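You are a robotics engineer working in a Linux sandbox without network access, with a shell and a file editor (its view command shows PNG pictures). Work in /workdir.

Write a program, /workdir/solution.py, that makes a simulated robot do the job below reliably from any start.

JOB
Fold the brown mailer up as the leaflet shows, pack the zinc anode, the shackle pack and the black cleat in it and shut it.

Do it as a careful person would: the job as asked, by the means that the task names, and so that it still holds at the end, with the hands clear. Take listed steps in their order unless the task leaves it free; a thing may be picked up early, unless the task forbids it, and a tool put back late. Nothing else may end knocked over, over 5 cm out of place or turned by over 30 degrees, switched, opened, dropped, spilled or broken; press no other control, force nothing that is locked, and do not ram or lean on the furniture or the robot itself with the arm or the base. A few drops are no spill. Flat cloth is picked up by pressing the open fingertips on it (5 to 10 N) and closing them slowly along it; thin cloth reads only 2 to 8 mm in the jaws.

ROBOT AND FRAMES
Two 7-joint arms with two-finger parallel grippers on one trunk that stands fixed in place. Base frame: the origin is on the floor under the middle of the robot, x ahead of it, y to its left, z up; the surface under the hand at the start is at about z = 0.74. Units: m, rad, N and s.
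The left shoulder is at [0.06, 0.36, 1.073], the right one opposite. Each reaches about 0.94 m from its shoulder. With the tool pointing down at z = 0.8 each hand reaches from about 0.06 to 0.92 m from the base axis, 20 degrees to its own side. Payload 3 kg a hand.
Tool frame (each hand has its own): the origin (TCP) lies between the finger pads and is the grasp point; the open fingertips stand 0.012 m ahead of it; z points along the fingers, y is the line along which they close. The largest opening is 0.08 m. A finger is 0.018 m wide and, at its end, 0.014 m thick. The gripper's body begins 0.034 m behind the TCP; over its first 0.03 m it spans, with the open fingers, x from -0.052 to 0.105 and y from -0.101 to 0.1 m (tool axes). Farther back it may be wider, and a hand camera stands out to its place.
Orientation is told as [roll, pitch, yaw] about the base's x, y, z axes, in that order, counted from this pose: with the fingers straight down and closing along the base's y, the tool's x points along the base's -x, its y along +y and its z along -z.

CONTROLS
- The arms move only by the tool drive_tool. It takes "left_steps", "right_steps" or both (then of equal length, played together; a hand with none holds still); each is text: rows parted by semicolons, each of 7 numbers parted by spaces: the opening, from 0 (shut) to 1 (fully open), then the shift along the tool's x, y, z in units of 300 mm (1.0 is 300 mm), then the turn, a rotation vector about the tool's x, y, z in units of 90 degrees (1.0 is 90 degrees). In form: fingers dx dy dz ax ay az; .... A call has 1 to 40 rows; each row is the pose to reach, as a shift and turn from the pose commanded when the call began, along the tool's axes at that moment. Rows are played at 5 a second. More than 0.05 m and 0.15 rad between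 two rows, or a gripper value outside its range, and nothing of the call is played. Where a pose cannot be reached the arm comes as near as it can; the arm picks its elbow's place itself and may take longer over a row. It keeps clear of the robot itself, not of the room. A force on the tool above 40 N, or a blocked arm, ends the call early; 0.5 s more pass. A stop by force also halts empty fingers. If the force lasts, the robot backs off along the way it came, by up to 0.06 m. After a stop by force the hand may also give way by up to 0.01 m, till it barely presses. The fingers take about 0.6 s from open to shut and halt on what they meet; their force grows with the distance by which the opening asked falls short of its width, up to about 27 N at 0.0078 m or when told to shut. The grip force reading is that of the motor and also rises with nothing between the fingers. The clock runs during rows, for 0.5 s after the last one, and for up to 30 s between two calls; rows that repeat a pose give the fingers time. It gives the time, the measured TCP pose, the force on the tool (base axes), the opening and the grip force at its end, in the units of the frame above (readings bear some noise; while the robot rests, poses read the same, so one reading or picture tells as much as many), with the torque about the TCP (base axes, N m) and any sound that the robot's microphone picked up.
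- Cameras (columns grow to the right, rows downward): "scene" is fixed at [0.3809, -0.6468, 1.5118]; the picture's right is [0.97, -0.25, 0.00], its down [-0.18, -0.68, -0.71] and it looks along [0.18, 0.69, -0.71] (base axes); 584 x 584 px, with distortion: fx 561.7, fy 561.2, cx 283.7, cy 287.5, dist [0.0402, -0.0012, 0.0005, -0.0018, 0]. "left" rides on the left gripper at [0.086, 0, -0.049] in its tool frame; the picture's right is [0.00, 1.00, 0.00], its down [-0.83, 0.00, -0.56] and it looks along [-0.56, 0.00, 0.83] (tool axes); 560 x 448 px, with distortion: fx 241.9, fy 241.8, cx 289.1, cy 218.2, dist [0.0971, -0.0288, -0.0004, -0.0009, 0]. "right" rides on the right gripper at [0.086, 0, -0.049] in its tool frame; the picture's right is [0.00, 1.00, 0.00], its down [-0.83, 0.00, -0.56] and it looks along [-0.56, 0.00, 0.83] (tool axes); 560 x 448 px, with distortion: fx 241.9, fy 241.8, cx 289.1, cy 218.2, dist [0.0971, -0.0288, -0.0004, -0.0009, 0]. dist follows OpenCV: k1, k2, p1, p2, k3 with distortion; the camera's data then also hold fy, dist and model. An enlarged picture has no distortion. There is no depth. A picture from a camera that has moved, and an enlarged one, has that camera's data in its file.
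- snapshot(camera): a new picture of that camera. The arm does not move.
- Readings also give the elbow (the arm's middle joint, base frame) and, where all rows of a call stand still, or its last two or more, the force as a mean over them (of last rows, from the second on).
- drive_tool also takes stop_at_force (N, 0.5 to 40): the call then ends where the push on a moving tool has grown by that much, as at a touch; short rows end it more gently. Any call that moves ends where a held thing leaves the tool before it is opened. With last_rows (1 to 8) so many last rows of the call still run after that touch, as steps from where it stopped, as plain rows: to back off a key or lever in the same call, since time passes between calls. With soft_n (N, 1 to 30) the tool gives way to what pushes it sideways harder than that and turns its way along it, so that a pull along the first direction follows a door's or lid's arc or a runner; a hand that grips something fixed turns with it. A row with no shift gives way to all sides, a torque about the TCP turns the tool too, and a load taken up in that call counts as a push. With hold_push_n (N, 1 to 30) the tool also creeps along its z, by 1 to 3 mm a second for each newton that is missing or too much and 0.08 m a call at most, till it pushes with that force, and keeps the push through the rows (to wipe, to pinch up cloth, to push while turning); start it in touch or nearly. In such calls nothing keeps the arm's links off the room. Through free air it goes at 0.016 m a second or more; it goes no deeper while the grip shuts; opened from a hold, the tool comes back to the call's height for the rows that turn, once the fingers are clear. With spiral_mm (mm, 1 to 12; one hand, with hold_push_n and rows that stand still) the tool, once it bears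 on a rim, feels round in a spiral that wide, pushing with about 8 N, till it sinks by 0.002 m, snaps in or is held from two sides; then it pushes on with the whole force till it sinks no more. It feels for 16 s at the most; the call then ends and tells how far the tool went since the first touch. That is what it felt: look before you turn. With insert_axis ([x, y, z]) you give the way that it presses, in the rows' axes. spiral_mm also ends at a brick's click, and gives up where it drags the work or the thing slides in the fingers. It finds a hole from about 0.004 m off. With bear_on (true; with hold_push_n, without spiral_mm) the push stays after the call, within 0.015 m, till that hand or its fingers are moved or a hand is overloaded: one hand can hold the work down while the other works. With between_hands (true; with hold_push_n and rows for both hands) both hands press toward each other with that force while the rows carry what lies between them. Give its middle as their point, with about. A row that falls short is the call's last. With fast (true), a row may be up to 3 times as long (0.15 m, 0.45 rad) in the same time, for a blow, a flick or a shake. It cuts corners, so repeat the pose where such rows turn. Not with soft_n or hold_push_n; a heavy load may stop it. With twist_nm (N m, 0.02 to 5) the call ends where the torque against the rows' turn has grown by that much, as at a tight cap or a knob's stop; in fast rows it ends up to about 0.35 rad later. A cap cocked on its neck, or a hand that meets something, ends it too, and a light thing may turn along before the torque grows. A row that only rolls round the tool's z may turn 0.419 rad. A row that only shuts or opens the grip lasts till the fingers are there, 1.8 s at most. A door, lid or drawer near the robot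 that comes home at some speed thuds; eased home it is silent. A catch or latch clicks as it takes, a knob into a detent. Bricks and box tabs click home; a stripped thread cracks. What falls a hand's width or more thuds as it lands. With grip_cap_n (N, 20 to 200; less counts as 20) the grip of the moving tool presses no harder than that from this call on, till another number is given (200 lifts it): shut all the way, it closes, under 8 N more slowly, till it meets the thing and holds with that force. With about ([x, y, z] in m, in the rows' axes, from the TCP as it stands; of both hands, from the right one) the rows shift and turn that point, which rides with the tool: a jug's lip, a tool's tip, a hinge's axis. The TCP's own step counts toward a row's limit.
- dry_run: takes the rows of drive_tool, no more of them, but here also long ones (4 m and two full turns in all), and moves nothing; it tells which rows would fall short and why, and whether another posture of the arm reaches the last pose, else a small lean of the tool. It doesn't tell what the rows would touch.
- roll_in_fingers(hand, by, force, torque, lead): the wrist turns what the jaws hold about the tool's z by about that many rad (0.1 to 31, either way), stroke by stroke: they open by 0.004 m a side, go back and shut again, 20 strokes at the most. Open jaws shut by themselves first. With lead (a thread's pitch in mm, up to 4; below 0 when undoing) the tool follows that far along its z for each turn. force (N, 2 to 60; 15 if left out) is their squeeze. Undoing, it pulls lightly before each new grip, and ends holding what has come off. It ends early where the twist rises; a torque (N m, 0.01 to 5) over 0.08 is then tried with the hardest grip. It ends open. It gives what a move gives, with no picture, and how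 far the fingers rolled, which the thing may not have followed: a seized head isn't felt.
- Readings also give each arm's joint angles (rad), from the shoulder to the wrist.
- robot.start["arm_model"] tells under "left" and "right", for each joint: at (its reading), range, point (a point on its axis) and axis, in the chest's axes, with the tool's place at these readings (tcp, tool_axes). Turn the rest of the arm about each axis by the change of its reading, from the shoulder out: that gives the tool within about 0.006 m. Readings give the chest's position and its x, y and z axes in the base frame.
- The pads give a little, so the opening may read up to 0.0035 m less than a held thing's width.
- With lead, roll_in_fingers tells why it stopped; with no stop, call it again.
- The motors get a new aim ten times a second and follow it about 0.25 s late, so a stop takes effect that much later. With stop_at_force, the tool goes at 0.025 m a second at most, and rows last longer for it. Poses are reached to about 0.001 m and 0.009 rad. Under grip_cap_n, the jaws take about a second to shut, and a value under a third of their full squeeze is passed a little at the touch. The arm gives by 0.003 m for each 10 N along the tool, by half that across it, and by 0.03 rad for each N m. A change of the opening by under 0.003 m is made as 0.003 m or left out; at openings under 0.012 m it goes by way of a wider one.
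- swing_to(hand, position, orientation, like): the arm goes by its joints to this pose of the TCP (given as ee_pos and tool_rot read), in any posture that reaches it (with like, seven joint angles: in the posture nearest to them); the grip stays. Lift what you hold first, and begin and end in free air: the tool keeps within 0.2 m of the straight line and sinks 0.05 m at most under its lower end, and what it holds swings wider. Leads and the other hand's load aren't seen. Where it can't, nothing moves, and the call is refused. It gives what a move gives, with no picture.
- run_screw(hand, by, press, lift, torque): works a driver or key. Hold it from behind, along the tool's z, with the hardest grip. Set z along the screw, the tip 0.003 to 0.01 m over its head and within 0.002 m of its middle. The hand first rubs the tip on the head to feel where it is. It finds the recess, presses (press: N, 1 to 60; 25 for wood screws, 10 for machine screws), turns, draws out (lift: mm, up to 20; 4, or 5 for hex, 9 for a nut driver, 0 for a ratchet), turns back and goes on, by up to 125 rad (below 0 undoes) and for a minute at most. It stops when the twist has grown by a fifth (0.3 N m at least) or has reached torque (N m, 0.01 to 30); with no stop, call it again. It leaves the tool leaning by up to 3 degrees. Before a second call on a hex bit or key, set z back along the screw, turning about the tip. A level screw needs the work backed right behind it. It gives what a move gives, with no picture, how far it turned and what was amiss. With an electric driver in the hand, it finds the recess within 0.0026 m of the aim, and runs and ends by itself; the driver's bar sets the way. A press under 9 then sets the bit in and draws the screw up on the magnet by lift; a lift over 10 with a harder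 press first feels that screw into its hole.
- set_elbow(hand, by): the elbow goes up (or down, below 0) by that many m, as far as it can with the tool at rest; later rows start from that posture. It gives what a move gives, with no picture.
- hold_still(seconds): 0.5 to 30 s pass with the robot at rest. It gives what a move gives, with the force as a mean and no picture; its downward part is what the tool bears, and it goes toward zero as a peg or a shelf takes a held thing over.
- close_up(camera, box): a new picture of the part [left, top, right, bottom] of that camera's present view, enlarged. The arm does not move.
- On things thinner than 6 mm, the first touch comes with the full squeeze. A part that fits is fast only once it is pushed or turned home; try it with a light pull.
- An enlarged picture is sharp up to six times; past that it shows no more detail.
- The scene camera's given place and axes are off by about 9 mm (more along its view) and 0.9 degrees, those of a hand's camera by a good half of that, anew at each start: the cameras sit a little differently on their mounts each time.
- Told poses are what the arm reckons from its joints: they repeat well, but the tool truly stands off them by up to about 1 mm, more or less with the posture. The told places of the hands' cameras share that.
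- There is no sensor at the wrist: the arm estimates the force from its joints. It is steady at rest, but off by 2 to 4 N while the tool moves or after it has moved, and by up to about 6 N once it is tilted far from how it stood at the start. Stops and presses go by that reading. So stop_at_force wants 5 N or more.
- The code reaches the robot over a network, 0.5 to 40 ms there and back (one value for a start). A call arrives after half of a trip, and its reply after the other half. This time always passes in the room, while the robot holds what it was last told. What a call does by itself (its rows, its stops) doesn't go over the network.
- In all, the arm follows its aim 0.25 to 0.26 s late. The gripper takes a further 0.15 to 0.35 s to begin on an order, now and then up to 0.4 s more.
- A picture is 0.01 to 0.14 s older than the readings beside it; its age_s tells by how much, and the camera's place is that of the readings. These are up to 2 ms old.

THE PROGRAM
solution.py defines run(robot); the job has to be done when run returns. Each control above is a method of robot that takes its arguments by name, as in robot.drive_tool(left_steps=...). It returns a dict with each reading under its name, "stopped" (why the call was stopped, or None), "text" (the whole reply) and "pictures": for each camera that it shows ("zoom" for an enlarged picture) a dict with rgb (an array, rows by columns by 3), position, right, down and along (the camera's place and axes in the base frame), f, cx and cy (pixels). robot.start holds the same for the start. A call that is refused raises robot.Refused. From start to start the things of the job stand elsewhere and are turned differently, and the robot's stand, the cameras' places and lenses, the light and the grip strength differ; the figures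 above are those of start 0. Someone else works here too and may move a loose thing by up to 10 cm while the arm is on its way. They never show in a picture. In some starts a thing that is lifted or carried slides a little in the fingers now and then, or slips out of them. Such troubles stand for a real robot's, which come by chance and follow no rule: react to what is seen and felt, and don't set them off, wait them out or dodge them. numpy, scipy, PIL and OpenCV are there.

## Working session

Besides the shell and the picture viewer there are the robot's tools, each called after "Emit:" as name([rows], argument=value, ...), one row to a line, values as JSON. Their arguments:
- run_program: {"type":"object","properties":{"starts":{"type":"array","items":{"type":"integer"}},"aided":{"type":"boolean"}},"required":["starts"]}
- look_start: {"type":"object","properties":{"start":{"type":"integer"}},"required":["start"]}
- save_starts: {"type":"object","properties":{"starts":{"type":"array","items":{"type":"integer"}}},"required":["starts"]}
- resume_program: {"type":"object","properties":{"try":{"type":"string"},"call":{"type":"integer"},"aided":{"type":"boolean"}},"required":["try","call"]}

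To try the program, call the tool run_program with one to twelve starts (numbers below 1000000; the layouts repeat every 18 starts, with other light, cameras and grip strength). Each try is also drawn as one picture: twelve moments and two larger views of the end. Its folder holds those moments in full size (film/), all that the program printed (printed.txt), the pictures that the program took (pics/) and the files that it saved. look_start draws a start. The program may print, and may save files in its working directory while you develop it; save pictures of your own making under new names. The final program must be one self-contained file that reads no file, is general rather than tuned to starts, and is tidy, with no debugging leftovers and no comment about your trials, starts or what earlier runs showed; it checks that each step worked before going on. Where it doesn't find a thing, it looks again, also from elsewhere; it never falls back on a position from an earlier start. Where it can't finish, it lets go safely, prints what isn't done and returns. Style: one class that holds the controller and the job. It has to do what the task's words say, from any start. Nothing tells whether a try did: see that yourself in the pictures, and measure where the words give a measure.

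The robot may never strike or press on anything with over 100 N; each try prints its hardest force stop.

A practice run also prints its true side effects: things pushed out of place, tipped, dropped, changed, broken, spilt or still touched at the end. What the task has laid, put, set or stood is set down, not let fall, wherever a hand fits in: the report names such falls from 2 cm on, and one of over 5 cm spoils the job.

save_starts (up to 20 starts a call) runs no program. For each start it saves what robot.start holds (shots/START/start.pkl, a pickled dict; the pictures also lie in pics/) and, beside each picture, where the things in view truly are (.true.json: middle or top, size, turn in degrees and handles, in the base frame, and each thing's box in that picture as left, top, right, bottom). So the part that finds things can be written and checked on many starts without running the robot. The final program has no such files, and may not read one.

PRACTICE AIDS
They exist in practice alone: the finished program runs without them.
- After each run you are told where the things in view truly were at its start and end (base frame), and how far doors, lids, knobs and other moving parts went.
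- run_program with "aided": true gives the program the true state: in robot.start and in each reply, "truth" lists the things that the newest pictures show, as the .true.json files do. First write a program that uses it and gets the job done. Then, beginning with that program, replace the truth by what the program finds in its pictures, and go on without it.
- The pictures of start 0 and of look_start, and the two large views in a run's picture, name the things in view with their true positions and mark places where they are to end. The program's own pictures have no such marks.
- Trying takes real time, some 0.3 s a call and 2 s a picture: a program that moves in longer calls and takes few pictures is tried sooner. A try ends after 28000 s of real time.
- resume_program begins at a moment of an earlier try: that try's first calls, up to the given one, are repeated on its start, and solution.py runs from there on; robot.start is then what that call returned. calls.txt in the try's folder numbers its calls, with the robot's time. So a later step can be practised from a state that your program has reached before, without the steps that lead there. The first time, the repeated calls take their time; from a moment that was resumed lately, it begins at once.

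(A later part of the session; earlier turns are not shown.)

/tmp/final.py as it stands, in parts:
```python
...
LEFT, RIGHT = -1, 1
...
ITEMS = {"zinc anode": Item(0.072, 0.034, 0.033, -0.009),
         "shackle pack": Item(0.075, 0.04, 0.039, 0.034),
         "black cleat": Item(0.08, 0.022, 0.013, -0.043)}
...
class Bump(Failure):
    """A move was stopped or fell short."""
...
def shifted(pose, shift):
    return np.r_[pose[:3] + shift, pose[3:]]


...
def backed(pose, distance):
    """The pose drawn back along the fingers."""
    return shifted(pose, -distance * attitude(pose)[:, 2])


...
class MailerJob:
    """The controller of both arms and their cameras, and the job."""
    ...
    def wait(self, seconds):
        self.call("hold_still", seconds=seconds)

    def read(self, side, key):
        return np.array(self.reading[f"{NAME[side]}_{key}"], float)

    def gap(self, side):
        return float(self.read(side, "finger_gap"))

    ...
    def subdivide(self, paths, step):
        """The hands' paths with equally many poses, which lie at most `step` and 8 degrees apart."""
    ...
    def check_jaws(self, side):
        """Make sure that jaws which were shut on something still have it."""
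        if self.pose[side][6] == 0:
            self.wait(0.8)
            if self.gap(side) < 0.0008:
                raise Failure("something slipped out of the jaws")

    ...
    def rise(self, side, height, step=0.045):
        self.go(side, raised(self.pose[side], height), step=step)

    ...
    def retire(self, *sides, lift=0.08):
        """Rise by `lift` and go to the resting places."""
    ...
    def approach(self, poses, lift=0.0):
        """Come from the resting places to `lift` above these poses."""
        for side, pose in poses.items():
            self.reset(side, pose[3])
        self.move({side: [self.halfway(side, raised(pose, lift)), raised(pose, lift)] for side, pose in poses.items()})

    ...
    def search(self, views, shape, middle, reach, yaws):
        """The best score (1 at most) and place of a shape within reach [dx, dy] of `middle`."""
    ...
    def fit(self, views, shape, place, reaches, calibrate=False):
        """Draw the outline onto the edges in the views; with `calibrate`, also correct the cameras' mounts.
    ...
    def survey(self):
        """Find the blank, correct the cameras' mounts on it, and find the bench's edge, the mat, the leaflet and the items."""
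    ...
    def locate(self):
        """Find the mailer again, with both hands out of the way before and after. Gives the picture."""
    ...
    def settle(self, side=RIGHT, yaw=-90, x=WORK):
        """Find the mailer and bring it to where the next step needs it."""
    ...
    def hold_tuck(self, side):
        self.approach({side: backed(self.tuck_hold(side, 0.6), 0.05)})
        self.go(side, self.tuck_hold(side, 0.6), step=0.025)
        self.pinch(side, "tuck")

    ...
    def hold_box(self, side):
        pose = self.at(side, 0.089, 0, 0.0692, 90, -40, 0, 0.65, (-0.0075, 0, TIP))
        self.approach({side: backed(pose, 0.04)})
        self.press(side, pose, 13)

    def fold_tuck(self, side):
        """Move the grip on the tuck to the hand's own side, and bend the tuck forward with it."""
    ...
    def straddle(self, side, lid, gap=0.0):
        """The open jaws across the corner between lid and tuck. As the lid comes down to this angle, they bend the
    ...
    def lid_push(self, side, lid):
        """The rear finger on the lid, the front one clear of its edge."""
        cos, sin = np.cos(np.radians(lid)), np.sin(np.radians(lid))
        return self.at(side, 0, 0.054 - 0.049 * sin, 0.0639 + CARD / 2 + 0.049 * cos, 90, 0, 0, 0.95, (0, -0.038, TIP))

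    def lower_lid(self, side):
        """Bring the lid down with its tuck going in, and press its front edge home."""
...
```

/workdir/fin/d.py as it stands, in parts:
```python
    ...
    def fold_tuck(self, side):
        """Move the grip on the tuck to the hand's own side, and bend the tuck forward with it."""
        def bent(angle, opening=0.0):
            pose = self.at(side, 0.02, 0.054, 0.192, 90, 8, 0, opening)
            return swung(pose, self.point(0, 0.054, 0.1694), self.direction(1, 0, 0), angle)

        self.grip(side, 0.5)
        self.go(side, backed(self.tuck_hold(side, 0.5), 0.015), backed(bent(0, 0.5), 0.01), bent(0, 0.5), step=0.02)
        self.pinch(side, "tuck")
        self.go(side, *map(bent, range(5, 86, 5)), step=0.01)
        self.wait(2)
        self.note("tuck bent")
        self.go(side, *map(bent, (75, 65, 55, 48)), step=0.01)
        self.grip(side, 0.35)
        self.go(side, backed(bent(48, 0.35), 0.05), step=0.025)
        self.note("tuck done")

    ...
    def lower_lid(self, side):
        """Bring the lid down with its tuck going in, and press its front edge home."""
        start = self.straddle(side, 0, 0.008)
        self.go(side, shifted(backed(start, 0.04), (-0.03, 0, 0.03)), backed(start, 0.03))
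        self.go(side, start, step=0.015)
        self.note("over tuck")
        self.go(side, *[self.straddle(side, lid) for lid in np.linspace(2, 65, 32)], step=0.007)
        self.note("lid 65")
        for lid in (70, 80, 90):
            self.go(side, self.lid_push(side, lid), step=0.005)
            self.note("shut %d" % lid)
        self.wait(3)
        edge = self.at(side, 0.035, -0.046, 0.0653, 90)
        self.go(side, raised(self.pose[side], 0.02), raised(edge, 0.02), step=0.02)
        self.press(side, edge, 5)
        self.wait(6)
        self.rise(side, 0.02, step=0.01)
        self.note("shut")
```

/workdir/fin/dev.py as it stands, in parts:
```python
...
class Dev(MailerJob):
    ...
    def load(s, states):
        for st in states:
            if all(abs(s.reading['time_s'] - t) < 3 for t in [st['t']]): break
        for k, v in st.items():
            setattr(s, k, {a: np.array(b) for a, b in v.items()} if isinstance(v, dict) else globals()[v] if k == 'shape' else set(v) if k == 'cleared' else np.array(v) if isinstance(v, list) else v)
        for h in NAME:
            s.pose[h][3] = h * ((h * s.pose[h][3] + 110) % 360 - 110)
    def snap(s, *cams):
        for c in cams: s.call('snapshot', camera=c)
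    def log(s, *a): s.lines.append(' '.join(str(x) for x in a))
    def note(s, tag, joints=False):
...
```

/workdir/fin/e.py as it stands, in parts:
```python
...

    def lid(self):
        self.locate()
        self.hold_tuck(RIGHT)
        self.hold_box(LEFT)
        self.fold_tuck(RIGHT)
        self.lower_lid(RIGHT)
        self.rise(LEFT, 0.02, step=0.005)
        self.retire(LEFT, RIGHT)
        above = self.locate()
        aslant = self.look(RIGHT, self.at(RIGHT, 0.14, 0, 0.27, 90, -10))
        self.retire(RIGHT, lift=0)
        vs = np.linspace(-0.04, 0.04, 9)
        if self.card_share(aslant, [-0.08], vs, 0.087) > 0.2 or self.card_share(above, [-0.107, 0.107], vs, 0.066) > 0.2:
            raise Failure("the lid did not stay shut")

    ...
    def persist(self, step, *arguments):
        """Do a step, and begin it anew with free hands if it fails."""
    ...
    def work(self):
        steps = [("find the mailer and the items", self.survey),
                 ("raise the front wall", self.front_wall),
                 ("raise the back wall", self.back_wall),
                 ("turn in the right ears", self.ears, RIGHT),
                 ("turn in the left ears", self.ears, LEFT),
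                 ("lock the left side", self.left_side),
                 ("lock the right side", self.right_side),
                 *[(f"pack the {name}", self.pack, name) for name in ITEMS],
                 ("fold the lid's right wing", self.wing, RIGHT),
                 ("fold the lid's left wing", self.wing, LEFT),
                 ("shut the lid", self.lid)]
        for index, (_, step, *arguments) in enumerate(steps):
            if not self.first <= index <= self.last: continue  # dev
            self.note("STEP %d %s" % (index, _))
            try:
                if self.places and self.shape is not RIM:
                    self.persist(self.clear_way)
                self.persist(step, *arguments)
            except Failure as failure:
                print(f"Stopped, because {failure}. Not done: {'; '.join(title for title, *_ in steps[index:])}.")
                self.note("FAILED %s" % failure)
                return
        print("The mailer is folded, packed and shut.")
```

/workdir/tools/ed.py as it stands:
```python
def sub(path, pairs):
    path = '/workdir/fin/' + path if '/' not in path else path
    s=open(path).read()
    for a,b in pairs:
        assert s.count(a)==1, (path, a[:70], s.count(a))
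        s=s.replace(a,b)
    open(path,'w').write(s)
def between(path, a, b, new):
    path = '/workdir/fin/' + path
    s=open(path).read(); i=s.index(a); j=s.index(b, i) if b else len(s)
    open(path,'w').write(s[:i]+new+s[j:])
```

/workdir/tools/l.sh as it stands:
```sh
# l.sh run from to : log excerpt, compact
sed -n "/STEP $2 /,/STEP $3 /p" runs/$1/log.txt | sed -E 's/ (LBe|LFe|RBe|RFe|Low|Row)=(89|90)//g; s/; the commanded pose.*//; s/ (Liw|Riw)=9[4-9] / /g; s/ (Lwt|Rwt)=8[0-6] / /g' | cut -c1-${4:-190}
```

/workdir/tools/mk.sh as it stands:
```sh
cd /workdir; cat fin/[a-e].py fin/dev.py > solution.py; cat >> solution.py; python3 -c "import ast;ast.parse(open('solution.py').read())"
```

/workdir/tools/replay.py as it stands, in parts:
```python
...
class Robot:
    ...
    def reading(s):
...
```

```bash
cd /workdir; cat > tools/state.py <<'E'
"""state.py RUN : the survey's state from a run's pictures, and the mailer's place in given pictures."""
import sys, json, glob, os
from PIL import Image
exec(open('/tmp/final.py').read())
def view(path):
    p = json.load(open(path[:-3] + 'json')); rgb = np.array(Image.open(path).convert('RGB'))
    return dict(p, rgb=rgb, side=LEFT if 'left' in os.path.basename(path) else RIGHT, log=np.log(cv2.GaussianBlur(rgb.astype(np.float32), (0, 0), 0.7) + 10))
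class R:
    start = {f'{n}_{k}': v for n in ('left', 'right') for k, v in dict(finger_gap=.08, tool_rot=[0, 0, 0], ee_pos=[.5, 0, 1]).items()}
def surveyed(run):
    pics = [p for p in sorted(glob.glob(f'/workdir/runs/{run}/pics/*.png')) if not os.path.basename(p).startswith('000')]
    j = MailerJob(R()); j.move = lambda *a, **k: None; j.tour = lambda: [view(p) for p in pics[:6]]; j.survey(); return j, pics
if __name__ == '__main__':
    j, pics = surveyed(sys.argv[1]); L = lambda a: np.round(np.array(a, float), 5).tolist()
    if len(sys.argv) > 2:
        v = view([p for p in pics if os.path.basename(p).startswith(sys.argv[2])][0]); j.shape = globals()[sys.argv[3]]
        place = j.search([v], j.shape, (0.54, j.lane), (0.13, 0.13), -90 + np.arange(-48, 49, 4))[1]
        share, place = j.fit([v], j.shape, place, (0.008, 0.004, 0.003)); j.centre, j.yaw = place[:2], place[2]
    print(dict(t=0, edge=L(j.edge), lane=L(j.lane), mat=L(j.mat), leaflet=L(j.leaflet), centre=L(j.centre), yaw=L(j.yaw), standing=True, cleared=list(ITEMS), shape=(sys.argv + ['BLANK'] * 3)[3], mount={k: L(v) for k, v in j.mount.items()}, places={k: L(v) for k, v in j.places.items()}))
E
python3 tools/state.py 057_start61 413 RIM | tee /tmp/st61.txt
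cat > /tmp/job.py <<E
ST=$(cat /tmp/st61.txt)
def job(d):
    d.load([ST]); d.seen = d.reading['time_s'], None
    go = d.go
    def logged(side, *poses, **o):
        r = go(side, *poses, **o); d.note('go', False); return r
    d.hold_tuck(RIGHT); d.hold_box(LEFT); d.fold_tuck(RIGHT)
    d.go = logged
    try: d.lower_lid(RIGHT)
    finally: d.log(d.reading['text'][:900]); d.snap('scene', 'left', 'right'); d.note('end', True)
E
bash tools/mk.sh < /tmp/job.py
```

```text
{'t': 0, 'edge': 0.38, 'lane': 0.05, 'mat': [-0.258, 0.478], 'leaflet': [0.85025, 0.20425, -4.0], 'centre': [0.54412, 0.05035], 'yaw': -90.40694, 'standing': True, 'cleared': ['zinc anode', 'shackle pack', 'black cleat'], 'shape': 'RIM', 'mount': {-1: [-0.00207, 0.01339, -0.00123, -0.00218, -0.0089, 0.00224], 1: [-0.001, -0.00126, -0.00068, 0.00408, -0.00231, -0.00282]}, 'places': {'zinc anode': [0.64358, 0.35668, 120.0], 'shackle pack': [0.71605, -0.1942, 120.0], 'black cleat': [0.73945, 0.4493, 50.0]}}
```

Emit:
resume_program(try="057_start61", call=364, aided=true)

```text
start 61: the program ran to its end; ended at 865 s after 35 calls; force stops 0; side effects: parcel left side is still touched; parcel left roll is still touched; picture: runs/058_start61/film.png
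truly, at the start (base frame, m): brown mailer middle [0.474, 0.091, 0.741], turned -88.0 degrees; zinc anode middle [0.644, 0.358, 0.748], turned 114.0 degrees; brown mailer inside top [0.478, 0.091, 0.743], turned -88.0 degrees; shackle pack middle [0.714, -0.195, 0.748], turned 116.0 degrees; black cleat middle [0.738, 0.454, 0.748], turned 46.0 degrees; brown mailer right outer wall middle [0.478, -0.034, 0.741], turned to -0.0 degrees (shut 90.0, open 0.0); brown mailer right wall top middle [0.479, -0.069, 0.741], turned to 0.0 degrees (shut 90.0, open 0.0); brown mailer right inner wall middle [0.48, -0.103, 0.741], turned to 0.0 degrees (shut 90.0, open 0.0); brown mailer right back ear middle [0.561, -0.02, 0.741], turned to 0.0 degrees (shut 90.0, open 0.0); brown mailer right front ear middle [0.393, -0.026, 0.741], turned to -0.0 degrees (shut 90.0, open 0.0); brown mailer back wall middle [0.559, 0.094, 0.741], turned to -0.0 degrees (shut 90.0, open 0.0); brown mailer front wall middle [0.388, 0.088, 0.741], turned to -0.0 degrees (shut 90.0, open 0.0); brown mailer right lid wing middle [0.647, -0.008, 0.741], turned to 0.0 degrees (shut 90.0, open 0.0); brown mailer lid middle [0.643, 0.097, 0.741], turned to -0.0 degrees (shut 90.0, open 0.0); brown mailer left outer wall middle [0.469, 0.216, 0.741], turned to -0.0 degrees (shut 90.0, open 0.0); brown mailer left back ear middle [0.554, 0.208, 0.741], turned to 0.0 degrees (shut 90.0, open 0.0)
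truly, at the end (base frame, m): brown mailer middle [0.541, 0.048, 0.741], turned -92.0 degrees; brown mailer left wall top middle [0.544, 0.138, 0.805], turned to 81.5 degrees (shut 90.0, open 0.0); brown mailer left outer wall middle [0.544, 0.141, 0.773], turned to 90.4 degrees (shut 90.0, open 0.0); brown mailer left inner wall middle [0.544, 0.134, 0.774], turned to 97.8 degrees (shut 90.0, open 0.0); brown mailer lid middle [0.541, 0.048, 0.803], turned to 90.2 degrees (shut 90.0, open 0.0); brown mailer tuck flap middle [0.49, 0.05, 0.774], turned to 89.4 degrees (shut 90.0, open 0.0); brown mailer front wall middle [0.487, 0.05, 0.773], turned to 89.3 degrees (shut 90.0, open 0.0); brown mailer right wall top middle [0.538, -0.042, 0.805], turned to 80.5 degrees (shut 90.0, open 0.0); brown mailer right lid wing middle [0.539, -0.033, 0.78], turned to 91.8 degrees (shut 90.0, open 0.0); brown mailer right front ear middle [0.508, -0.041, 0.772], turned to 89.5 degrees (shut 90.0, open 0.0); brown mailer right inner wall middle [0.538, -0.038, 0.775], turned to 98.8 degrees (shut 90.0, open 0.0); brown mailer right outer wall middle [0.538, -0.045, 0.773], turned to 89.6 degrees (shut 90.0, open 0.0); brown mailer back wall middle [0.594, 0.047, 0.773], turned to 91.0 degrees (shut 90.0, open 0.0); mailer leaflet middle [0.942, 0.187, 0.873], turned -94.0 degrees; red pouring cup middle [0.705, 0.548, 0.77], turned -90.0 degrees; wing nut middle [0.565, 0.58, 0.751], turned -90.0 degrees
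truly, parts that move: brown mailer right outer wall turns from 90 (shut) to 0 (open) degrees: -0 at the start, -1.6 to 90.1 on the way, 89.6 at the end; brown mailer right wall top turns from 90 (shut) to 0 (open) degrees: 0 at the start, -0.3 to 99 on the way, 80.5 at the end; brown mailer right inner wall turns from 90 (shut) to 0 (open) degrees: 0 at the start, 0 to 109.4 on the way, 98.8 at the end; brown mailer right back ear turns from 90 (shut) to 0 (open) degrees: 0 at the start, -4.8 to 139.4 on the way, 89.5 at the end; brown mailer right front ear turns from 90 (shut) to 0 (open) degrees: -0 at the start, -11 to 149 on the way, 89.5 at the end; brown mailer back wall turns from 90 (shut) to 0 (open) degrees: -0 at the start, -0 to 137.9 on the way, 91 at the end; brown mailer front wall turns from 90 (shut) to 0 (open) degrees: -0 at the start, -0 to 140.2 on the way, 89.3 at the end; brown mailer right lid wing turns from 90 (shut) to 0 (open) degrees: 0 at the start, -0.7 to 161.8 on the way, 91.8 at the end
```

```bash
cd /workdir; sed -E 's/ (LBe|LFe|RBe|RFe|Low|Row)=(89|90)//g' runs/058_start61/log.txt | cut -c1-220; sed -n '/STEP 12/,$p' runs/056_start53/log.txt | sed -E 's/ (LBe|LFe|RBe|RFe|Low|Row)=(89|90)//g'| cut -c1-200
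```

```text
#4 tuck held t811 Bw=90 Liw=98 Llidwg=92 Lwt=82 Rlidwg=92 Rwt=80 | d(-0.6 -1.1 0) 0.4 t0 | l(-0 2 -0) r(2 -1 1)
#8 off left [0.5 0.3 2.6] [-4.   4.4  6.3]
#9 off left [0.8 0.7 3.7] [-4.3  4.6  8.7]
#10 off left [0.9 0.6 4.9] [-3.5  4.4 11.5]
#11 off left [1.  0.8 6.1] [-3.7  4.8 13.7]
#11 press 0.0065 t819 Bw=90 Fw=90 Liw=98 Llidwg=92 Lwt=82 Rlidwg=92 | d(0.4 -0.1 0) 0.4 t0 | l(-4 5 14) r(2 1 0)
#16 tuck bent t830 Bw=89 Fw=90 Liw=98 Llidwg=92 Lwt=82 Rlidwg=92 tuck=84 | d(0.4 -0.1 0) 0.4 t0 | l(-2 3 11) r(2 5 2)
#19 tuck done t834 Bw=89 Fw=90 Liw=98 Llidwg=92 Lwt=82 Rlidwg=92 tuck=46 | d(0.4 -0.1 0) 0.4 t0 | l(-2 4 11) r(4 1 0)
#20 go t838 Bw=89 Fw=90 Liw=98 Llidwg=92 Lwt=82 Rlidwg=92 tuck=46 | d(0.4 -0.1 0) 0.4 t0 | l(-2 4 10) r(0 1 -0)
#21 go t839 Bw=89 Fw=90 Liw=98 Llidwg=92 Lwt=82 Rlidwg=92 tuck=46 | d(0.4 -0.1 0) 0.4 t0 | l(-2 4 10) r(1 0 1)
#21 over tuck t839 Bw=89 Fw=90 Liw=98 Llidwg=92 Lwt=82 Rlidwg=92 tuck=46 | d(0.4 -0.1 0) 0.4 t0 | l(-2 4 10) r(1 0 1)
#22 go t846 Bw=91 Fw=90 Liw=98 Llidwg=92 Lwt=82 lid=64 Rlidwg=92 tuck=118 | d(0.4 -0.1 0) 0.4 t0 | l(-1 6 9) r(0 1 4)
#22 lid 65 t846 Bw=91 Fw=90 Liw=98 Llidwg=92 Lwt=82 lid=64 Rlidwg=92 tuck=118 | d(0.4 -0.1 0) 0.4 t0 | l(-1 6 9) r(0 1 4)
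#23 off right [ 1.9 -1.2  1.4] [ 5.3 -0.5  2.6]
#23 go t847 Fw=89 Liw=98 Llidwg=92 Lwt=82 lid=65 Rlidwg=92 Rwt=80 tuck=105 | d(2.4 -3.1 0) -1.6 t0 | l(-1 6 8) r(5 -0 3)
#23 shut 70 t847 Fw=89 Liw=98 Llidwg=92 Lwt=82 lid=65 Rlidwg=92 Rwt=80 tuck=105 | d(2.4 -3.1 0) -1.6 t0 | l(-1 6 8) r(5 -0 3)
#24 go t848 Fw=89 Liw=98 Llidwg=92 Lwt=82 lid=77 Rlidwg=92 Rwt=80 tuck=100 | d(2.4 -3.1 0) -1.6 t0 | l(-1 6 9) r(3 -2 5)
#24 shut 80 t848 Fw=89 Liw=98 Llidwg=92 Lwt=82 lid=77 Rlidwg=92 Rwt=80 tuck=100 | d(2.4 -3.1 0) -1.6 t0 | l(-1 6 9) r(3 -2 5)
#25 go t849 Bw=91 Fw=89 Liw=98 Llidwg=92 Lwt=82 lid=88 Rlidwg=92 tuck=91 | d(2.4 -3.1 0) -1.6 t0 | l(-1 6 8) r(2 -2 5)
#25 shut 90 t849 Bw=91 Fw=89 Liw=98 Llidwg=92 Lwt=82 lid=88 Rlidwg=92 tuck=91 | d(2.4 -3.1 0) -1.6 t0 | l(-1 6 8) r(2 -2 5)
#27 go t854 Fw=89 Liw=98 Llidwg=92 Lwt=82 lid=89 Rlidwg=92 Rwt=80 tuck=90 | d(2.4 -3.1 0) -1.6 t0 | l(-1 6 8) r(0 1 0)
#28 go t855 Fw=89 Liw=98 Llidwg=92 Lwt=82 lid=89 Rlidwg=92 Rwt=80 tuck=90 | d(2.4 -3.1 0) -1.6 t0 | l(-1 6 8) r(1 0 1)
#29 go t856 Fw=89 Liw=98 Llidwg=92 Lwt=82 lid=90 Rwt=80 tuck=90 | d(2.4 -3.1 0) -1.6 t0 | l(-1 6 8) r(-1 -1 6)
#30 off right [0.9 0.2 2.5] [-1.6 -1.4  8.4]
#30 go t857 Fw=89 Liw=98 Llidwg=92 Lwt=82 lid=90 Rwt=80 tuck=90 | d(2.4 -3.1 0) -1.6 t0 | l(-1 6 8) r(-2 -1 8)
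#30 press 0.0035 t857 Fw=89 Liw=98 Llidwg=92 Lwt=82 lid=90 Rwt=80 tuck=90 | d(2.4 -3.1 0) -1.6 t0 | l(-1 6 8) r(-2 -1 8)
#32 go t865 Fw=89 Liw=98 Llidwg=92 Lwt=82 lid=90 Rlidwg=92 Rwt=80 tuck=89 | d(2.4 -3.1 0) -1.6 t0 | l(-1 6 8) r(1 0 -2)
#32 shut t865 Fw=89 Liw=98 Llidwg=92 Lwt=82 lid=90 Rlidwg=92 Rwt=80 tuck=89 | d(2.4 -3.1 0) -1.6 t0 | l(-1 6 8) r(1 0 -2)
time_s: 864.7
left_ee_pos: [0.5456, 0.1543, 0.8104]
left_tool_rot: [-0.005, -0.702, -1.578]
left_force: [-1.2, 5.7, 7.5]
left_moment: [-0.67, -0.01, 0.41]
left_finger_gap: 0.0521
left_gripper_force: 0.1
left_joint angles: [0.11, 0.443, 0.173, 2.265, 1.236, 0.644, -2.419]
left_elbow: [0.2662, 0.3231, 1.3229]
right_ee_pos: [0.4985, 0.0158, 0.8337]
right_tool_rot: [0.0, 0.0, 1.566]
right_force: [1.1, 0.0, -2.3]
right_moment: [-0.02, 0.11, -0.09]
right_finger_gap: 0.0
right_gripper_force: 15.4
right_joint angles: [0.618, 0.459, 0.087, 2.117, -0.072, 0.567, -0.808]
right_elbow: [0.2299, -0.23, 1.32]
right joints allow a turn about the tool's z of: [3.491, -3.491]
chest position: [-0.0001, 0.0, 1.0732]
chest axes: [[1.0, 0.0, 0.0001], [0.0, 1.0, 0.0], [-0.0001, 0.0, 1.0]]
#35 end t865 Bw=91 Fw=89 Liw=98 Lwt=82 lid=90 Riw=99 Rlidwg=92 Rwt=80 tuck=89 | d(2.4 -3.1 0) -1.6 t0 | l(-1 6 8) r(1 0 -2) [ 0.1  0.4  0.2  2.3  1.2  0.6 -2.4] [ 0.6  0.5  0.1  2.1 -0.1  0.6 -0.8]
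#385 STEP 12 shut the lid t837 Llidwg=95 Lwt=81 Riw=95 Rlidwg=92 Rwt=84 | d(-0.9 -0.0 0) 0.2 t0 | l(0 -1 0) r(1 1 -1)
#389 tuck held t844 Bw=90 Liw=98 Llidwg=95 Lwt=81 Rlidwg=92 Rwt=84 | d(-1.9 -0.1 1) 0.2 t0 | l(0 -0 -1) r(-0 -3 0)
#393 off left [0.1 0.6 3.7] [-1.3  1.5 10.2]
#394 off left [0.4 0.3 4.7] [-2.1  1.9 13. ]
#395 off left [0.6 1.1 5.5] [-0.7  1.6 14.4]
#395 press 0.0050 t852 Bw=90 Fw=90 Liw=98 Llidwg=95 Lwt=81 Rlidwg=92 | d(-1.9 0.9 0) 0.2 t0 | l(-1 2 14) r(1 -1 -0)
#400 tuck bent t862 Bw=90 Fw=90 Liw=98 Llidwg=95 Lwt=81 Rlidwg=92 tuck=84 | d(-1.9 0.9 0) 0.2 t0 | l(-0 2 14) r(-1 -1 3)
#403 tuck done t867 Bw=90 Fw=90 Liw=98 Llidwg=95 Lwt=81 Rlidwg=92 tuck=45 | d(-1.9 0.9 0) 0.2 t0 | l(-0 2 13) r(0 -1 2)
#405 over tuck t871 Bw=90 Fw=90 Liw=98 Llidwg=95 Lwt=81 Rlidwg=92 tuck=45 | d(-1.9 0.9 0) 0.2 t0 | l(0 3 13) r(-1 -0 -2)
#406 lid 65 t878 Bw=91 Fw=90 Liw=98 Llidwg=95 Lwt=81 lid=65 Rlidwg=92 tuck=116 | d(-1.9 0.9 0) 0.2 t0 | l(0 3 12) r(1 3 4)
#407 shut 70 t880 Fw=89 Liw=98 Llidwg=95 Lwt=81 lid=67 Rlidwg=92 Rwt=84 tuck=104 | d(-0.9 -0.0 0) -0.8 t0 | l(0 3 12) r(4 -2 4)
#408 shut 80 t880 Fw=89 Liw=98 Llidwg=95 Lwt=81 lid=78 Rlidwg=92 Rwt=84 tuck=100 | d(-0.9 -0.0 0) -0.8 t0 | l(1 3 11) r(2 -2 4)
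#409 shut 90 t881 Fw=89 Liw=98 Llidwg=95 Lwt=81 lid=88 Rlidwg=92 Rwt=84 tuck=91 | d(-0.9 -0.0 0) -0.8 t0 | l(1 3 11) r(2 -2 4)
#414 off right [ 0.1 -0.6  2.6] [-1.2 -1.4  4.7]
#414 press 0.0035 t889 Fw=89 Liw=98 Llidwg=95 Lwt=81 lid=90 Rwt=84 tuck=90 | d(-0.9 -0.0 0) -0.8 t0 | l(1 3 11) r(-1 -1 5)
#416 shut t897 Fw=89 Liw=98 Llidwg=95 Lwt=81 lid=90 Rwt=84 tuck=90 | d(-0.9 -0.0 0) -0.8 t0 | l(1 3 11) r(0 -0 -1)
#420 located 1.00 t905 Bw=91 Fw=89 Liw=98 Llidwg=95 Lwt=81 lid=90 Riw=95 Rlidwg=92 Rwt=84 tuck=90 | d(-0.3 0.9 0) 0.0 t0 at [ 0.542 -0.022] -92.0 | l(-0 -1 0) r(0 -1 -2)
#424 card [-0.26 -0.28 -0.38 -0.4  -0.42 -0.43 -0.43 -0.42 -0.42] t911 Lwt=81 Riw=95 Rlidwg=92 Rwt=84 | d(-0.3 0.9 0) 0.0 t0 | l(1 -1 0) r(0 -1 0)
#424 card [-0.43 -0.35 -0.41 -0.26 -0.4  -0.33 -0.19 -0.33 -0.15 -0.35 -0.12 -0.39 -0.26 -0.39 -0.42 -0.39 -0.43 -0.38] t911 Lwt=81 Riw=95 Rlidwg=92 Rwt=84 | d(-0.3 0.9 0) 0.0 t0 | l(1 -1 0) r(0 -1 0)
```

```bash
cd /workdir; cat > /tmp/job.py <<E
ST=$(cat /tmp/st61.txt)
def job(d):
    d.load([ST]); d.seen = d.reading['time_s'], None
    d.hold_tuck(RIGHT); d.hold_box(LEFT); d.fold_tuck(RIGHT)
    side = RIGHT
    start = d.straddle(side, 0, 0.008)
    d.go(side, shifted(backed(start, 0.04), (-0.03, 0, 0.03)), backed(start, 0.03))
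    d.go(side, start, step=0.015)
    for lo, hi in ((2, 30), (32, 44), (46, 52), (54, 58), (60, 62), (63, 65)):
        d.go(side, *[d.straddle(side, lid) for lid in np.arange(lo, hi + 1, 2)], step=0.007)
        d.note('lid %d %s' % (hi, d.pose[side]), True)
    d.snap('scene', 'left', 'right')
    for p in d.subdivide({side: [d.lid_push(side, 70)]}, 0.003)[side]:
        d.go(side, p); d.note('row %s g%.4f' % (p, d.gap(side)), True)
    d.log([(j['range']) for j in d.robot.start['arm_model']['right']['joints']] if 'arm_model' in d.robot.start else '')
E
bash tools/mk.sh < /tmp/job.py; python3 - <<'E'
import pickle,glob
s=pickle.load(open(glob.glob('/workdir/shots/*/start.pkl')[0],'rb'))
m=s['arm_model']['right']; print([j['range'] for j in (m['joints'] if 'joints' in m else m)])
E
```

```text
Traceback (most recent call last):
  File "<stdin>", line 3, in <module>
TypeError: string indices must be integers, not 'str'
```

Emit:
resume_program(try="057_start61", call=364, aided=true)

```text
start 61: the program ran to its end; ended at 856 s after 36 calls; force stops 0; side effects: parcel lid is still touched; parcel left side is still touched; parcel left roll is still touched; picture: runs/059_start61/film.png
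truly, at the start (base frame, m): brown mailer middle [0.474, 0.091, 0.741], turned -88.0 degrees; zinc anode middle [0.644, 0.358, 0.748], turned 114.0 degrees; brown mailer inside top [0.478, 0.091, 0.743], turned -88.0 degrees; shackle pack middle [0.714, -0.195, 0.748], turned 116.0 degrees; black cleat middle [0.738, 0.454, 0.748], turned 46.0 degrees; brown mailer right outer wall middle [0.478, -0.034, 0.741], turned to -0.0 degrees (shut 90.0, open 0.0); brown mailer right wall top middle [0.479, -0.069, 0.741], turned to 0.0 degrees (shut 90.0, open 0.0); brown mailer right inner wall middle [0.48, -0.103, 0.741], turned to 0.0 degrees (shut 90.0, open 0.0); brown mailer right back ear middle [0.561, -0.02, 0.741], turned to 0.0 degrees (shut 90.0, open 0.0); brown mailer right front ear middle [0.393, -0.026, 0.741], turned to -0.0 degrees (shut 90.0, open 0.0); brown mailer back wall middle [0.559, 0.094, 0.741], turned to -0.0 degrees (shut 90.0, open 0.0); brown mailer front wall middle [0.388, 0.088, 0.741], turned to -0.0 degrees (shut 90.0, open 0.0); brown mailer right lid wing middle [0.647, -0.008, 0.741], turned to 0.0 degrees (shut 90.0, open 0.0); brown mailer lid middle [0.643, 0.097, 0.741], turned to -0.0 degrees (shut 90.0, open 0.0); brown mailer left outer wall middle [0.469, 0.216, 0.741], turned to -0.0 degrees (shut 90.0, open 0.0); brown mailer left back ear middle [0.554, 0.208, 0.741], turned to 0.0 degrees (shut 90.0, open 0.0)
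truly, at the end (base frame, m): brown mailer middle [0.545, 0.05, 0.741], turned -90.0 degrees; brown mailer left wall top middle [0.545, 0.139, 0.805], turned to 81.5 degrees (shut 90.0, open 0.0); brown mailer left lid wing middle [0.54, 0.131, 0.801], turned to 92.0 degrees (shut 90.0, open 0.0); brown mailer tuck flap middle [0.496, 0.05, 0.812], turned to 104.3 degrees (shut 90.0, open 0.0); brown mailer lid middle [0.548, 0.05, 0.822], turned to 68.7 degrees (shut 90.0, open 0.0); brown mailer left outer wall middle [0.545, 0.143, 0.773], turned to 90.4 degrees (shut 90.0, open 0.0); brown mailer front wall middle [0.49, 0.05, 0.773], turned to 89.7 degrees (shut 90.0, open 0.0); brown mailer right lid wing middle [0.539, -0.031, 0.801], turned to 91.8 degrees (shut 90.0, open 0.0); brown mailer right wall top middle [0.544, -0.04, 0.805], turned to 80.4 degrees (shut 90.0, open 0.0); brown mailer back wall middle [0.598, 0.05, 0.773], turned to 91.2 degrees (shut 90.0, open 0.0); brown mailer right inner wall middle [0.544, -0.037, 0.775], turned to 98.8 degrees (shut 90.0, open 0.0); brown mailer right front ear middle [0.514, -0.04, 0.772], turned to 89.5 degrees (shut 90.0, open 0.0); brown mailer right outer wall middle [0.544, -0.044, 0.773], turned to 89.6 degrees (shut 90.0, open 0.0); mailer leaflet middle [0.942, 0.187, 0.873], turned -94.0 degrees; red pouring cup middle [0.705, 0.548, 0.77], turned -90.0 degrees; wing nut middle [0.565, 0.58, 0.751], turned -90.0 degrees
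truly, parts that move: brown mailer right outer wall turns from 90 (shut) to 0 (open) degrees: -0 at the start, -0 to 89.6 on the way, 89.6 at the end; brown mailer right wall top turns from 90 (shut) to 0 (open) degrees: 0 at the start, 0 to 80.4 on the way, 80.4 at the end; brown mailer right inner wall turns from 90 (shut) to 0 (open) degrees: 0 at the start, 0 to 98.9 on the way, 98.8 at the end; brown mailer right back ear turns from 90 (shut) to 0 (open) degrees: 0 at the start, 0 to 0 on the way, 0 at the end; brown mailer right front ear turns from 90 (shut) to 0 (open) degrees: -0 at the start, -0 to 89.5 on the way, 89.5 at the end; brown mailer back wall turns from 90 (shut) to 0 (open) degrees: -0 at the start, -0 to 91.2 on the way, 91.2 at the end; brown mailer front wall turns from 90 (shut) to 0 (open) degrees: -0 at the start, -0 to 89.9 on the way, 89.7 at the end; brown mailer right lid wing turns from 90 (shut) to 0 (open) degrees: 0 at the start, 0 to 91.8 on the way, 91.8 at the end
```

```bash
cd /workdir; sed -E 's/ (LBe|LFe|RBe|RFe|Low|Row)=(89|90)//g; s/ (Liw|Riw|Lwt|Rwt|Llidwg|Rlidwg)=[0-9]+//g; s/ +/ /g' runs/059_start61/log.txt | cut -c1-260 | tail -n +8
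```

```text
#17 tuck bent t830 Bw=90 Fw=90 tuck=84 | d(0.4 -0.1 0) 0.4 t0 | l(-4 5 14) r(2 -0 3)
#20 tuck done t834 Bw=90 Fw=90 tuck=45 | d(0.4 -0.1 0) 0.4 t0 | l(-2 6 14) r(4 1 0)
#23 lid 30 [ 0.539 0.05 0.89 89.593 0. 14.088 0.625] t843 Bw=91 Fw=90 lid=28 tuck=78 | d(0.3 0.9 0) 0.4 t0 | l(-2 6 14) r(1 1 3) [ 0.1 0.4 0.2 2.3 1.2 0.6 -2.4] [ 0.5 0.6 0.2 1.7 0.1 1.1 -0.9]
#24 off right [-1. 0.4 2.4] [-0.8 -1.2 7.4]
#24 lid 44 [ 0.535 0.05 0.859 89.593 0. 3.527 0.625] t845 Bw=91 Fw=90 lid=43 tuck=108 | d(0.3 0.9 0) 0.4 t0 | l(-2 6 13) r(-1 -1 7) [ 0.1 0.4 0.2 2.3 1.2 0.6 -2.4] [ 0.6 0.5 0.1 1.9 -0. 0.8 -0.8]
#25 off right [-1.2 0.7 2.3] [-0.7 -0.1 4.9]
#25 lid 52 [ 0.534 0.05 0.847 89.593 0. -0.736 0.625] t846 Bw=91 Fw=90 lid=52 tuck=117 | d(0.3 0.9 0) 0.4 t0 | l(-1 5 12) r(-1 -0 5) [ 0.1 0.4 0.2 2.3 1.2 0.6 -2.4] [ 0.6 0.5 0.1 1.9 -0.1 0.7 -0.8]
#26 off right [-1.3 0.6 2.4] [0.2 1.4 4.2]
#26 lid 58 [ 0.53 0.05 0.84 89.593 0. -6.736 0.625] t848 Bw=91 Fw=90 lid=57 tuck=117 | d(0.3 0.9 0) 0.4 t0 | l(-2 6 13) r(0 1 4) [ 0.1 0.4 0.2 2.3 1.2 0.6 -2.4] [ 0.7 0.5 0. 2. -0.2 0.5 -0.7]
#27 off right [-1.4 0.6 2.2] [0. 0.2 4.7]
#27 lid 62 [ 0.528 0.05 0.835 89.593 0. -10.736 0.625] t849 Bw=91 Fw=90 lid=62 tuck=117 | d(0.3 0.9 0) 0.4 t0 | l(-1 6 12) r(0 0 5) [ 0.1 0.4 0.2 2.3 1.2 0.6 -2.4] [ 0.8 0.5 -0. 2. -0.3 0.4 -0.6]
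#28 off right [-1.4 0.3 2.1] [-0.1 1. 4.7]
#28 lid 65 [ 0.526 0.05 0.831 89.593 0. -13.736 0.625] t850 Bw=91 Fw=90 lid=64 tuck=118 | d(0.3 0.9 0) 0.4 t0 | l(-2 6 13) r(-0 1 5) [ 0.1 0.4 0.2 2.3 1.2 0.6 -2.4] [ 0.8 0.5 -0.1 2.1 -0.3 0.4 -0.5]
#32 row [ 0.524 0.05 0.832 89.593 0. -10.989 0.69 ] g0.0564 t851 Bw=91 Fw=90 lid=64 tuck=109 | d(0.3 0.9 0) 0.4 t0 | l(-2 6 13) r(2 -0 4) [ 0.1 0.4 0.2 2.3 1.2 0.6 -2.4] [ 0.8 0.5 -0. 2.1 -0.3 0.4 -0.6]
#33 row [ 0.521 0.051 0.832 89.593 0. -8.242 0.755] g0.0611 t852 Bw=91 Fw=90 lid=64 tuck=106 | d(0.3 0.9 0) 0.4 t0 | l(-2 6 13) r(5 1 3) [ 0.1 0.4 0.2 2.3 1.2 0.6 -2.4] [ 0.7 0.5 0. 2. -0.2 0.5 -0.6]
#34 row [ 0.519 0.051 0.833 89.593 0. -5.494 0.82 ] g0.0663 t854 Bw=91 Fw=90 lid=66 tuck=105 | d(0.3 0.9 0) 0.4 t0 | l(-2 6 13) r(4 0 2) [ 0.1 0.4 0.2 2.3 1.2 0.6 -2.4] [ 0.7 0.5 0. 2. -0.2 0.5 -0.7]
#35 row [ 0.517 0.051 0.833 89.593 0. -2.747 0.885] g0.0706 t855 Bw=91 Fw=90 lid=68 tuck=105 | d(0.3 0.9 0) 0.4 t0 | l(-2 6 13) r(4 -0 2) [ 0.1 0.4 0.2 2.3 1.2 0.6 -2.4] [ 0.7 0.5 0.1 2. -0.1 0.6 -0.7]
#36 row [ 0.514 0.051 0.834 89.593 0. 0. 0.95 ] g0.0762 t856 Bw=91 Fw=90 lid=69 tuck=104 | d(0.3 0.9 0) 0.4 t0 | l(-2 6 13) r(3 1 2) [ 0.1 0.4 0.2 2.3 1.2 0.6 -2.4] [ 0.6 0.5 0.1 2. -0.1 0.6 -0.8]
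Traceback (most recent call last):
 File "solution.py", line 1271, in run
 try: job(d)
 ~~~^^^
 File "solution.py", line 1293, in job
 d.log([(j['range']) for j in d.robot.start['arm_model']['right']['joints']] if 'arm_model' in d.robot.start else '')
 ~~~~~~~~~~~~~~~~~~~~~~~~~~~~~~~~~~~^^^^^^^^^^
KeyError: 'joints'
```

```bash
cd /workdir; cp -r fin old/fin_v1; python3 - <<'E'
import sys; sys.path.insert(0,'tools')
from ed import *
sub('d.py',[('''        self.wait(2)
        self.note("tuck bent")
        self.go(side, *map(bent, (75, 65, 55, 48)), step=0.01)
''','''        self.wait(2)
        self.note("tuck bent")
        self.go(side, *map(bent, (75, 65, 55, 48)), step=0.01)
        self.check_jaws(side)
'''),
('''        self.go(side, shifted(backed(start, 0.04), (-0.03, 0, 0.03)), backed(start, 0.03))
''','''        self.approach({side: backed(start, 0.045)})
'''),
('''        self.go(side, *[self.straddle(side, lid) for lid in np.linspace(2, 65, 32)], step=0.007)
        self.note("lid 65")
        for lid in (70, 80, 90):
            self.go(side, self.lid_push(side, lid), step=0.005)
            self.note("shut %d" % lid)
''','''        self.go(side, *[self.straddle(side, lid) for lid in np.linspace(2, 65, 40)], step=0.007)
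        self.note("lid 65")
        self.go(side, self.lid_push(side, 70), step=0.001)
        self.note("shut 70")
        self.go(side, self.lid_push(side, 80), self.lid_push(side, 90), step=0.003)
        self.note("shut 90")
''')])
sub('e.py',[('''    def lid(self):
        self.locate()
        self.hold_tuck(RIGHT)
        self.hold_box(LEFT)
        self.fold_tuck(RIGHT)
        self.lower_lid(RIGHT)
''','''    def tuck(self):
        self.locate()
        self.hold_tuck(RIGHT)
        self.hold_box(LEFT)
        self.fold_tuck(RIGHT)
        self.rise(LEFT, 0.02, step=0.005)
        self.retire(LEFT, RIGHT, lift=0.02)

    def lid(self):
        self.settle()
        self.hold_box(LEFT)
        self.lower_lid(RIGHT)
'''),
('''                 ("shut the lid", self.lid)]''','''                 ("fold the lid's tuck", self.tuck),
                 ("shut the lid", self.lid)]''')])
E
cat > /tmp/job.py <<E
ST=$(cat /tmp/st61.txt)
def job(d):
    d.load([ST]); d.seen = d.reading['time_s'], None
    d.persist(d.tuck); d.note('tuck step')
    low = d.lower_lid; cuts = [30, 50, 65]
    def cut(side):
        if not cuts: return low(side)
        end = cuts.pop(0)
        start = d.straddle(side, 0, 0.008)
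        d.approach({side: backed(start, 0.045)}); d.note('approached')
        d.go(side, start, step=0.015); d.note('over')
        d.go(side, *[d.straddle(side, lid) for lid in np.arange(2, end + 1, 1.6)], step=0.007); d.note('cut %d' % end)
        raise Bump('test')
    d.lower_lid = cut
    d.persist(d.lid); d.snap('scene')
E
bash tools/mk.sh < /tmp/job.py
```

```text
(no output)
```

Emit:
resume_program(try="057_start61", call=364, aided=true)

```text
start 61: the program ran to its end; ended at 1030 s after 159 calls; force stops 0; side effects: none; picture: runs/060_start61/film.png
truly, at the start (base frame, m): brown mailer middle [0.474, 0.091, 0.741], turned -88.0 degrees; zinc anode middle [0.644, 0.358, 0.748], turned 114.0 degrees; brown mailer inside top [0.478, 0.091, 0.743], turned -88.0 degrees; shackle pack middle [0.714, -0.195, 0.748], turned 116.0 degrees; black cleat middle [0.738, 0.454, 0.748], turned 46.0 degrees; brown mailer right outer wall middle [0.478, -0.034, 0.741], turned to -0.0 degrees (shut 90.0, open 0.0); brown mailer right wall top middle [0.479, -0.069, 0.741], turned to 0.0 degrees (shut 90.0, open 0.0); brown mailer right inner wall middle [0.48, -0.103, 0.741], turned to 0.0 degrees (shut 90.0, open 0.0); brown mailer right back ear middle [0.561, -0.02, 0.741], turned to 0.0 degrees (shut 90.0, open 0.0); brown mailer right front ear middle [0.393, -0.026, 0.741], turned to -0.0 degrees (shut 90.0, open 0.0); brown mailer back wall middle [0.559, 0.094, 0.741], turned to -0.0 degrees (shut 90.0, open 0.0); brown mailer front wall middle [0.388, 0.088, 0.741], turned to -0.0 degrees (shut 90.0, open 0.0); brown mailer right lid wing middle [0.647, -0.008, 0.741], turned to 0.0 degrees (shut 90.0, open 0.0); brown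 mailer lid middle [0.643, 0.097, 0.741], turned to -0.0 degrees (shut 90.0, open 0.0); brown mailer left outer wall middle [0.469, 0.216, 0.741], turned to -0.0 degrees (shut 90.0, open 0.0); brown mailer left back ear middle [0.554, 0.208, 0.741], turned to 0.0 degrees (shut 90.0, open 0.0)
truly, at the end (base frame, m): brown mailer middle [0.544, 0.04, 0.741], turned -92.0 degrees; zinc anode middle [0.548, 0.049, 0.751], turned -178.0 degrees; brown mailer inside top [0.548, 0.04, 0.743], turned -92.0 degrees; shackle pack middle [0.55, 0.005, 0.751], turned -2.0 degrees; black cleat middle [0.552, 0.083, 0.751], turned -2.0 degrees; brown mailer left lid wing middle [0.549, 0.121, 0.833], turned to 92.1 degrees (shut 90.0, open 0.0); glass cloth middle [0.525, -0.436, 0.757], its own corners [[0.6, -0.386, 0.743], [0.566, -0.506, 0.741], [0.592, -0.546, 0.758], [0.391, -0.376, 0.742]], 33% lying open; brown mailer left wall top middle [0.546, 0.13, 0.805], turned to 81.5 degrees (shut 90.0, open 0.0); brown mailer tuck flap middle [0.507, 0.041, 0.881], turned to 68.3 degrees (shut 90.0, open 0.0); brown mailer left outer wall middle [0.546, 0.134, 0.773], turned to 89.6 degrees (shut 90.0, open 0.0); brown mailer left inner wall middle [0.546, 0.126, 0.775], turned to 97.8 degrees (shut 90.0, open 0.0); brown mailer lid middle [0.565, 0.039, 0.846], turned to 36.5 degrees (shut 90.0, open 0.0); brown mailer right lid wing middle [0.544, -0.041, 0.833], turned to 91.7 degrees (shut 90.0, open 0.0); brown mailer right wall top middle [0.541, -0.05, 0.805], turned to 80.4 degrees (shut 90.0, open 0.0); brown mailer front wall middle [0.489, 0.042, 0.773], turned to 89.7 degrees (shut 90.0, open 0.0); brown mailer right outer wall middle [0.541, -0.053, 0.773], turned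 to 89.6 degrees (shut 90.0, open 0.0)
truly, parts that move: brown mailer right outer wall turns from 90 (shut) to 0 (open) degrees: -0 at the start, -0 to 89.6 on the way, 89.6 at the end; brown mailer right wall top turns from 90 (shut) to 0 (open) degrees: 0 at the start, 0 to 80.4 on the way, 80.4 at the end; brown mailer right inner wall turns from 90 (shut) to 0 (open) degrees: 0 at the start, 0 to 98.9 on the way, 98.8 at the end; brown mailer right back ear turns from 90 (shut) to 0 (open) degrees: 0 at the start, 0 to 0 on the way, 0 at the end; brown mailer right front ear turns from 90 (shut) to 0 (open) degrees: -0 at the start, -0 to -0 on the way, -0 at the end; brown mailer back wall turns from 90 (shut) to 0 (open) degrees: -0 at the start, -0 to 91.2 on the way, 90.6 at the end; brown mailer front wall turns from 90 (shut) to 0 (open) degrees: -0 at the start, -0 to 89.9 on the way, 89.7 at the end; brown mailer right lid wing turns from 90 (shut) to 0 (open) degrees: 0 at the start, 0 to 91.8 on the way, 91.7 at the end
```

```bash
cd /workdir; cat > tools/q.sh <<'E'
sed -E 's/ (LBe|LFe|RBe|RFe|Low|Row)=(89|90)//g; s/ (Liw|Riw|Lwt|Rwt|Llidwg|Rlidwg)=[0-9]+//g; s/; the commanded pose.*//; s/ +/ /g' /workdir/runs/$1/log.txt | grep -v ' off left' | cut -c1-${2:-170}
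E
bash tools/q.sh 060_start61
```

```text
#4 tuck held t811 Bw=90 Fw=90 | d(0.4 -1.1 0) 0.4 t0 | l(-1 1 -0) r(1 -0 1)
#11 press 0.0065 t819 Bw=90 Fw=90 | d(-0.6 -0.1 0) 0.4 t0 | l(-6 5 15) r(2 1 0)
#16 tuck bent t830 Bw=89 Fw=90 tuck=84 | d(0.4 -0.1 0) 0.4 t0 | l(-4 5 13) r(3 2 2)
#20 tuck done t835 Bw=90 Fw=90 tuck=46 | d(0.4 -0.1 0) 0.4 t0 | l(-3 5 12) r(3 2 -1)
#22 tuck step t840 Fw=90 tuck=46 | d(0.4 -0.1 0) 0.4 t0 | l(-1 1 -2) r(1 1 -0)
#24 located 0.79 t844 Bw=90 Fw=90 tuck=46 | d(-0.5 -1.2 0) 0.9 t0 at [0.545 0.049] -90.9 | l(-1 3 0) r(-1 0 -0)
#32 press 0.0065 t854 Bw=90 Fw=90 tuck=46 | d(-0.5 -1.2 0) 0.9 t0 | l(-5 7 15) r(1 -0 -1)
#34 approached t858 Bw=90 Fw=90 tuck=46 | d(-0.5 -1.2 0) 0.9 t0 | l(-2 6 12) r(-1 0 0)
#35 over t860 Bw=90 Fw=90 tuck=46 | d(-0.5 -1.2 0) 0.9 t0 | l(-2 6 12) r(1 -0 1)
#36 cut 30 t864 Bw=91 Fw=90 lid=28 tuck=82 | d(-0.5 -1.2 0) 0.9 t0 | l(-3 6 12) r(1 0 4)
#36 RETRY test t864 Bw=91 Fw=90 lid=28 tuck=82 | d(-0.5 -1.2 0) 0.9 t0 | l(-3 6 12) r(1 0 4)
#44 located 0.59 t879 Bw=91 Fw=90 lid=14 tuck=46 | d(-0.6 -1.8 0) 0.5 t0 at [0.546 0.049] -90.5 | l(-1 2 -1) r(0 0 0)
#52 press 0.0065 t890 Bw=91 Fw=90 lid=14 tuck=46 | d(-0.6 -1.8 0) 0.5 t0 | l(-3 5 16) r(3 -0 -0)
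#54 approached t894 Bw=91 Fw=90 lid=14 tuck=46 | d(-0.6 -1.8 0) 0.5 t0 | l(-4 6 15) r(0 -0 -1)
#55 over t895 Bw=91 Fw=90 lid=14 tuck=46 | d(-0.6 -1.8 0) 0.5 t0 | l(-5 7 14) r(0 0 -1)
#56 cut 50 t902 Bw=91 Fw=90 lid=48 tuck=119 | d(-0.6 -1.8 0) 0.5 t0 | l(-4 7 13) r(0 2 4)
#56 RETRY test t902 Bw=91 Fw=90 lid=48 tuck=119 | d(-0.6 -1.8 0) 0.5 t0 | l(-4 7 13) r(0 2 4)
#64 located 0.58 t917 Bw=91 Fw=90 lid=26 tuck=68 | d(15.1 4.5 0) 0.3 t0 at [0.541 0.065] -90.3 | l(-1 -1 0) r(-0 1 -0)
#97 RETRY the card could not be held down t947 Bw=91 Fw=90 lid=26 tuck=68 | d(15.1 4.5 0) 0.3 t0 | l(-3 2 -1) r(1 -1 -0)
#102 located 0.58 t955 Bw=91 Fw=90 lid=26 tuck=68 | d(9.7 3.6 0) 0.3 t0 at [0.541 0.06 ] -90.3 | l(-1 3 0) r(-1 -1 0)
#135 RETRY the card could not be held down t985 Bw=91 Fw=90 lid=26 tuck=68 | d(9.7 3.6 0) 0.3 t0 | l(-1 3 1) r(2 0 -1)
#140 located 0.58 t993 Bw=91 Fw=90 lid=26 tuck=68 | d(-17.1 2.6 0) 0.1 t0 at [0.542 0.033] -90.1 | l(-2 1 0) r(1 -0 0)
#145 press 0.0020 t1002 Bw=91 Fw=90 lid=26 tuck=68 | d(-7.1 0.7 0) -1.9 t0 | l(-4 5 19) r(2 -0 -0)
#147 approached t1007 Bw=91 Fw=90 lid=26 tuck=68 | d(-7.1 0.7 0) -1.9 t0 | l(-2 3 19) r(0 -0 -1)
#148 over t1008 Bw=91 Fw=90 lid=26 tuck=68 | d(-7.1 0.7 0) -1.9 t0 | l(-2 5 18) r(1 0 2)
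#150 cut 65 t1017 Bw=90 Fw=90 lid=64 tuck=117 | d(-7.1 0.7 0) -1.9 t0 | l(-2 5 17) r(-0 -2 7)
#150 RETRY test t1017 Bw=90 Fw=90 lid=64 tuck=117 | d(-7.1 0.7 0) -1.9 t0 | l(-2 5 17) r(-0 -2 7)
#154 off right [ 2. -0.5 -3.5] [ 1.6 0.2 -1.1]
FAILED test
#159 end t1030 Fw=90 lid=36 tuck=68 | d(-7.1 1.7 0) -1.9 t0 | l(-1 1 -0) r(2 1 0) [ 0. -0.5 0.1 2.7 0. 0.9 -1.5] [ 0.3 -0.5 -0.2 2.6 -0.1 1. -1.4]
```

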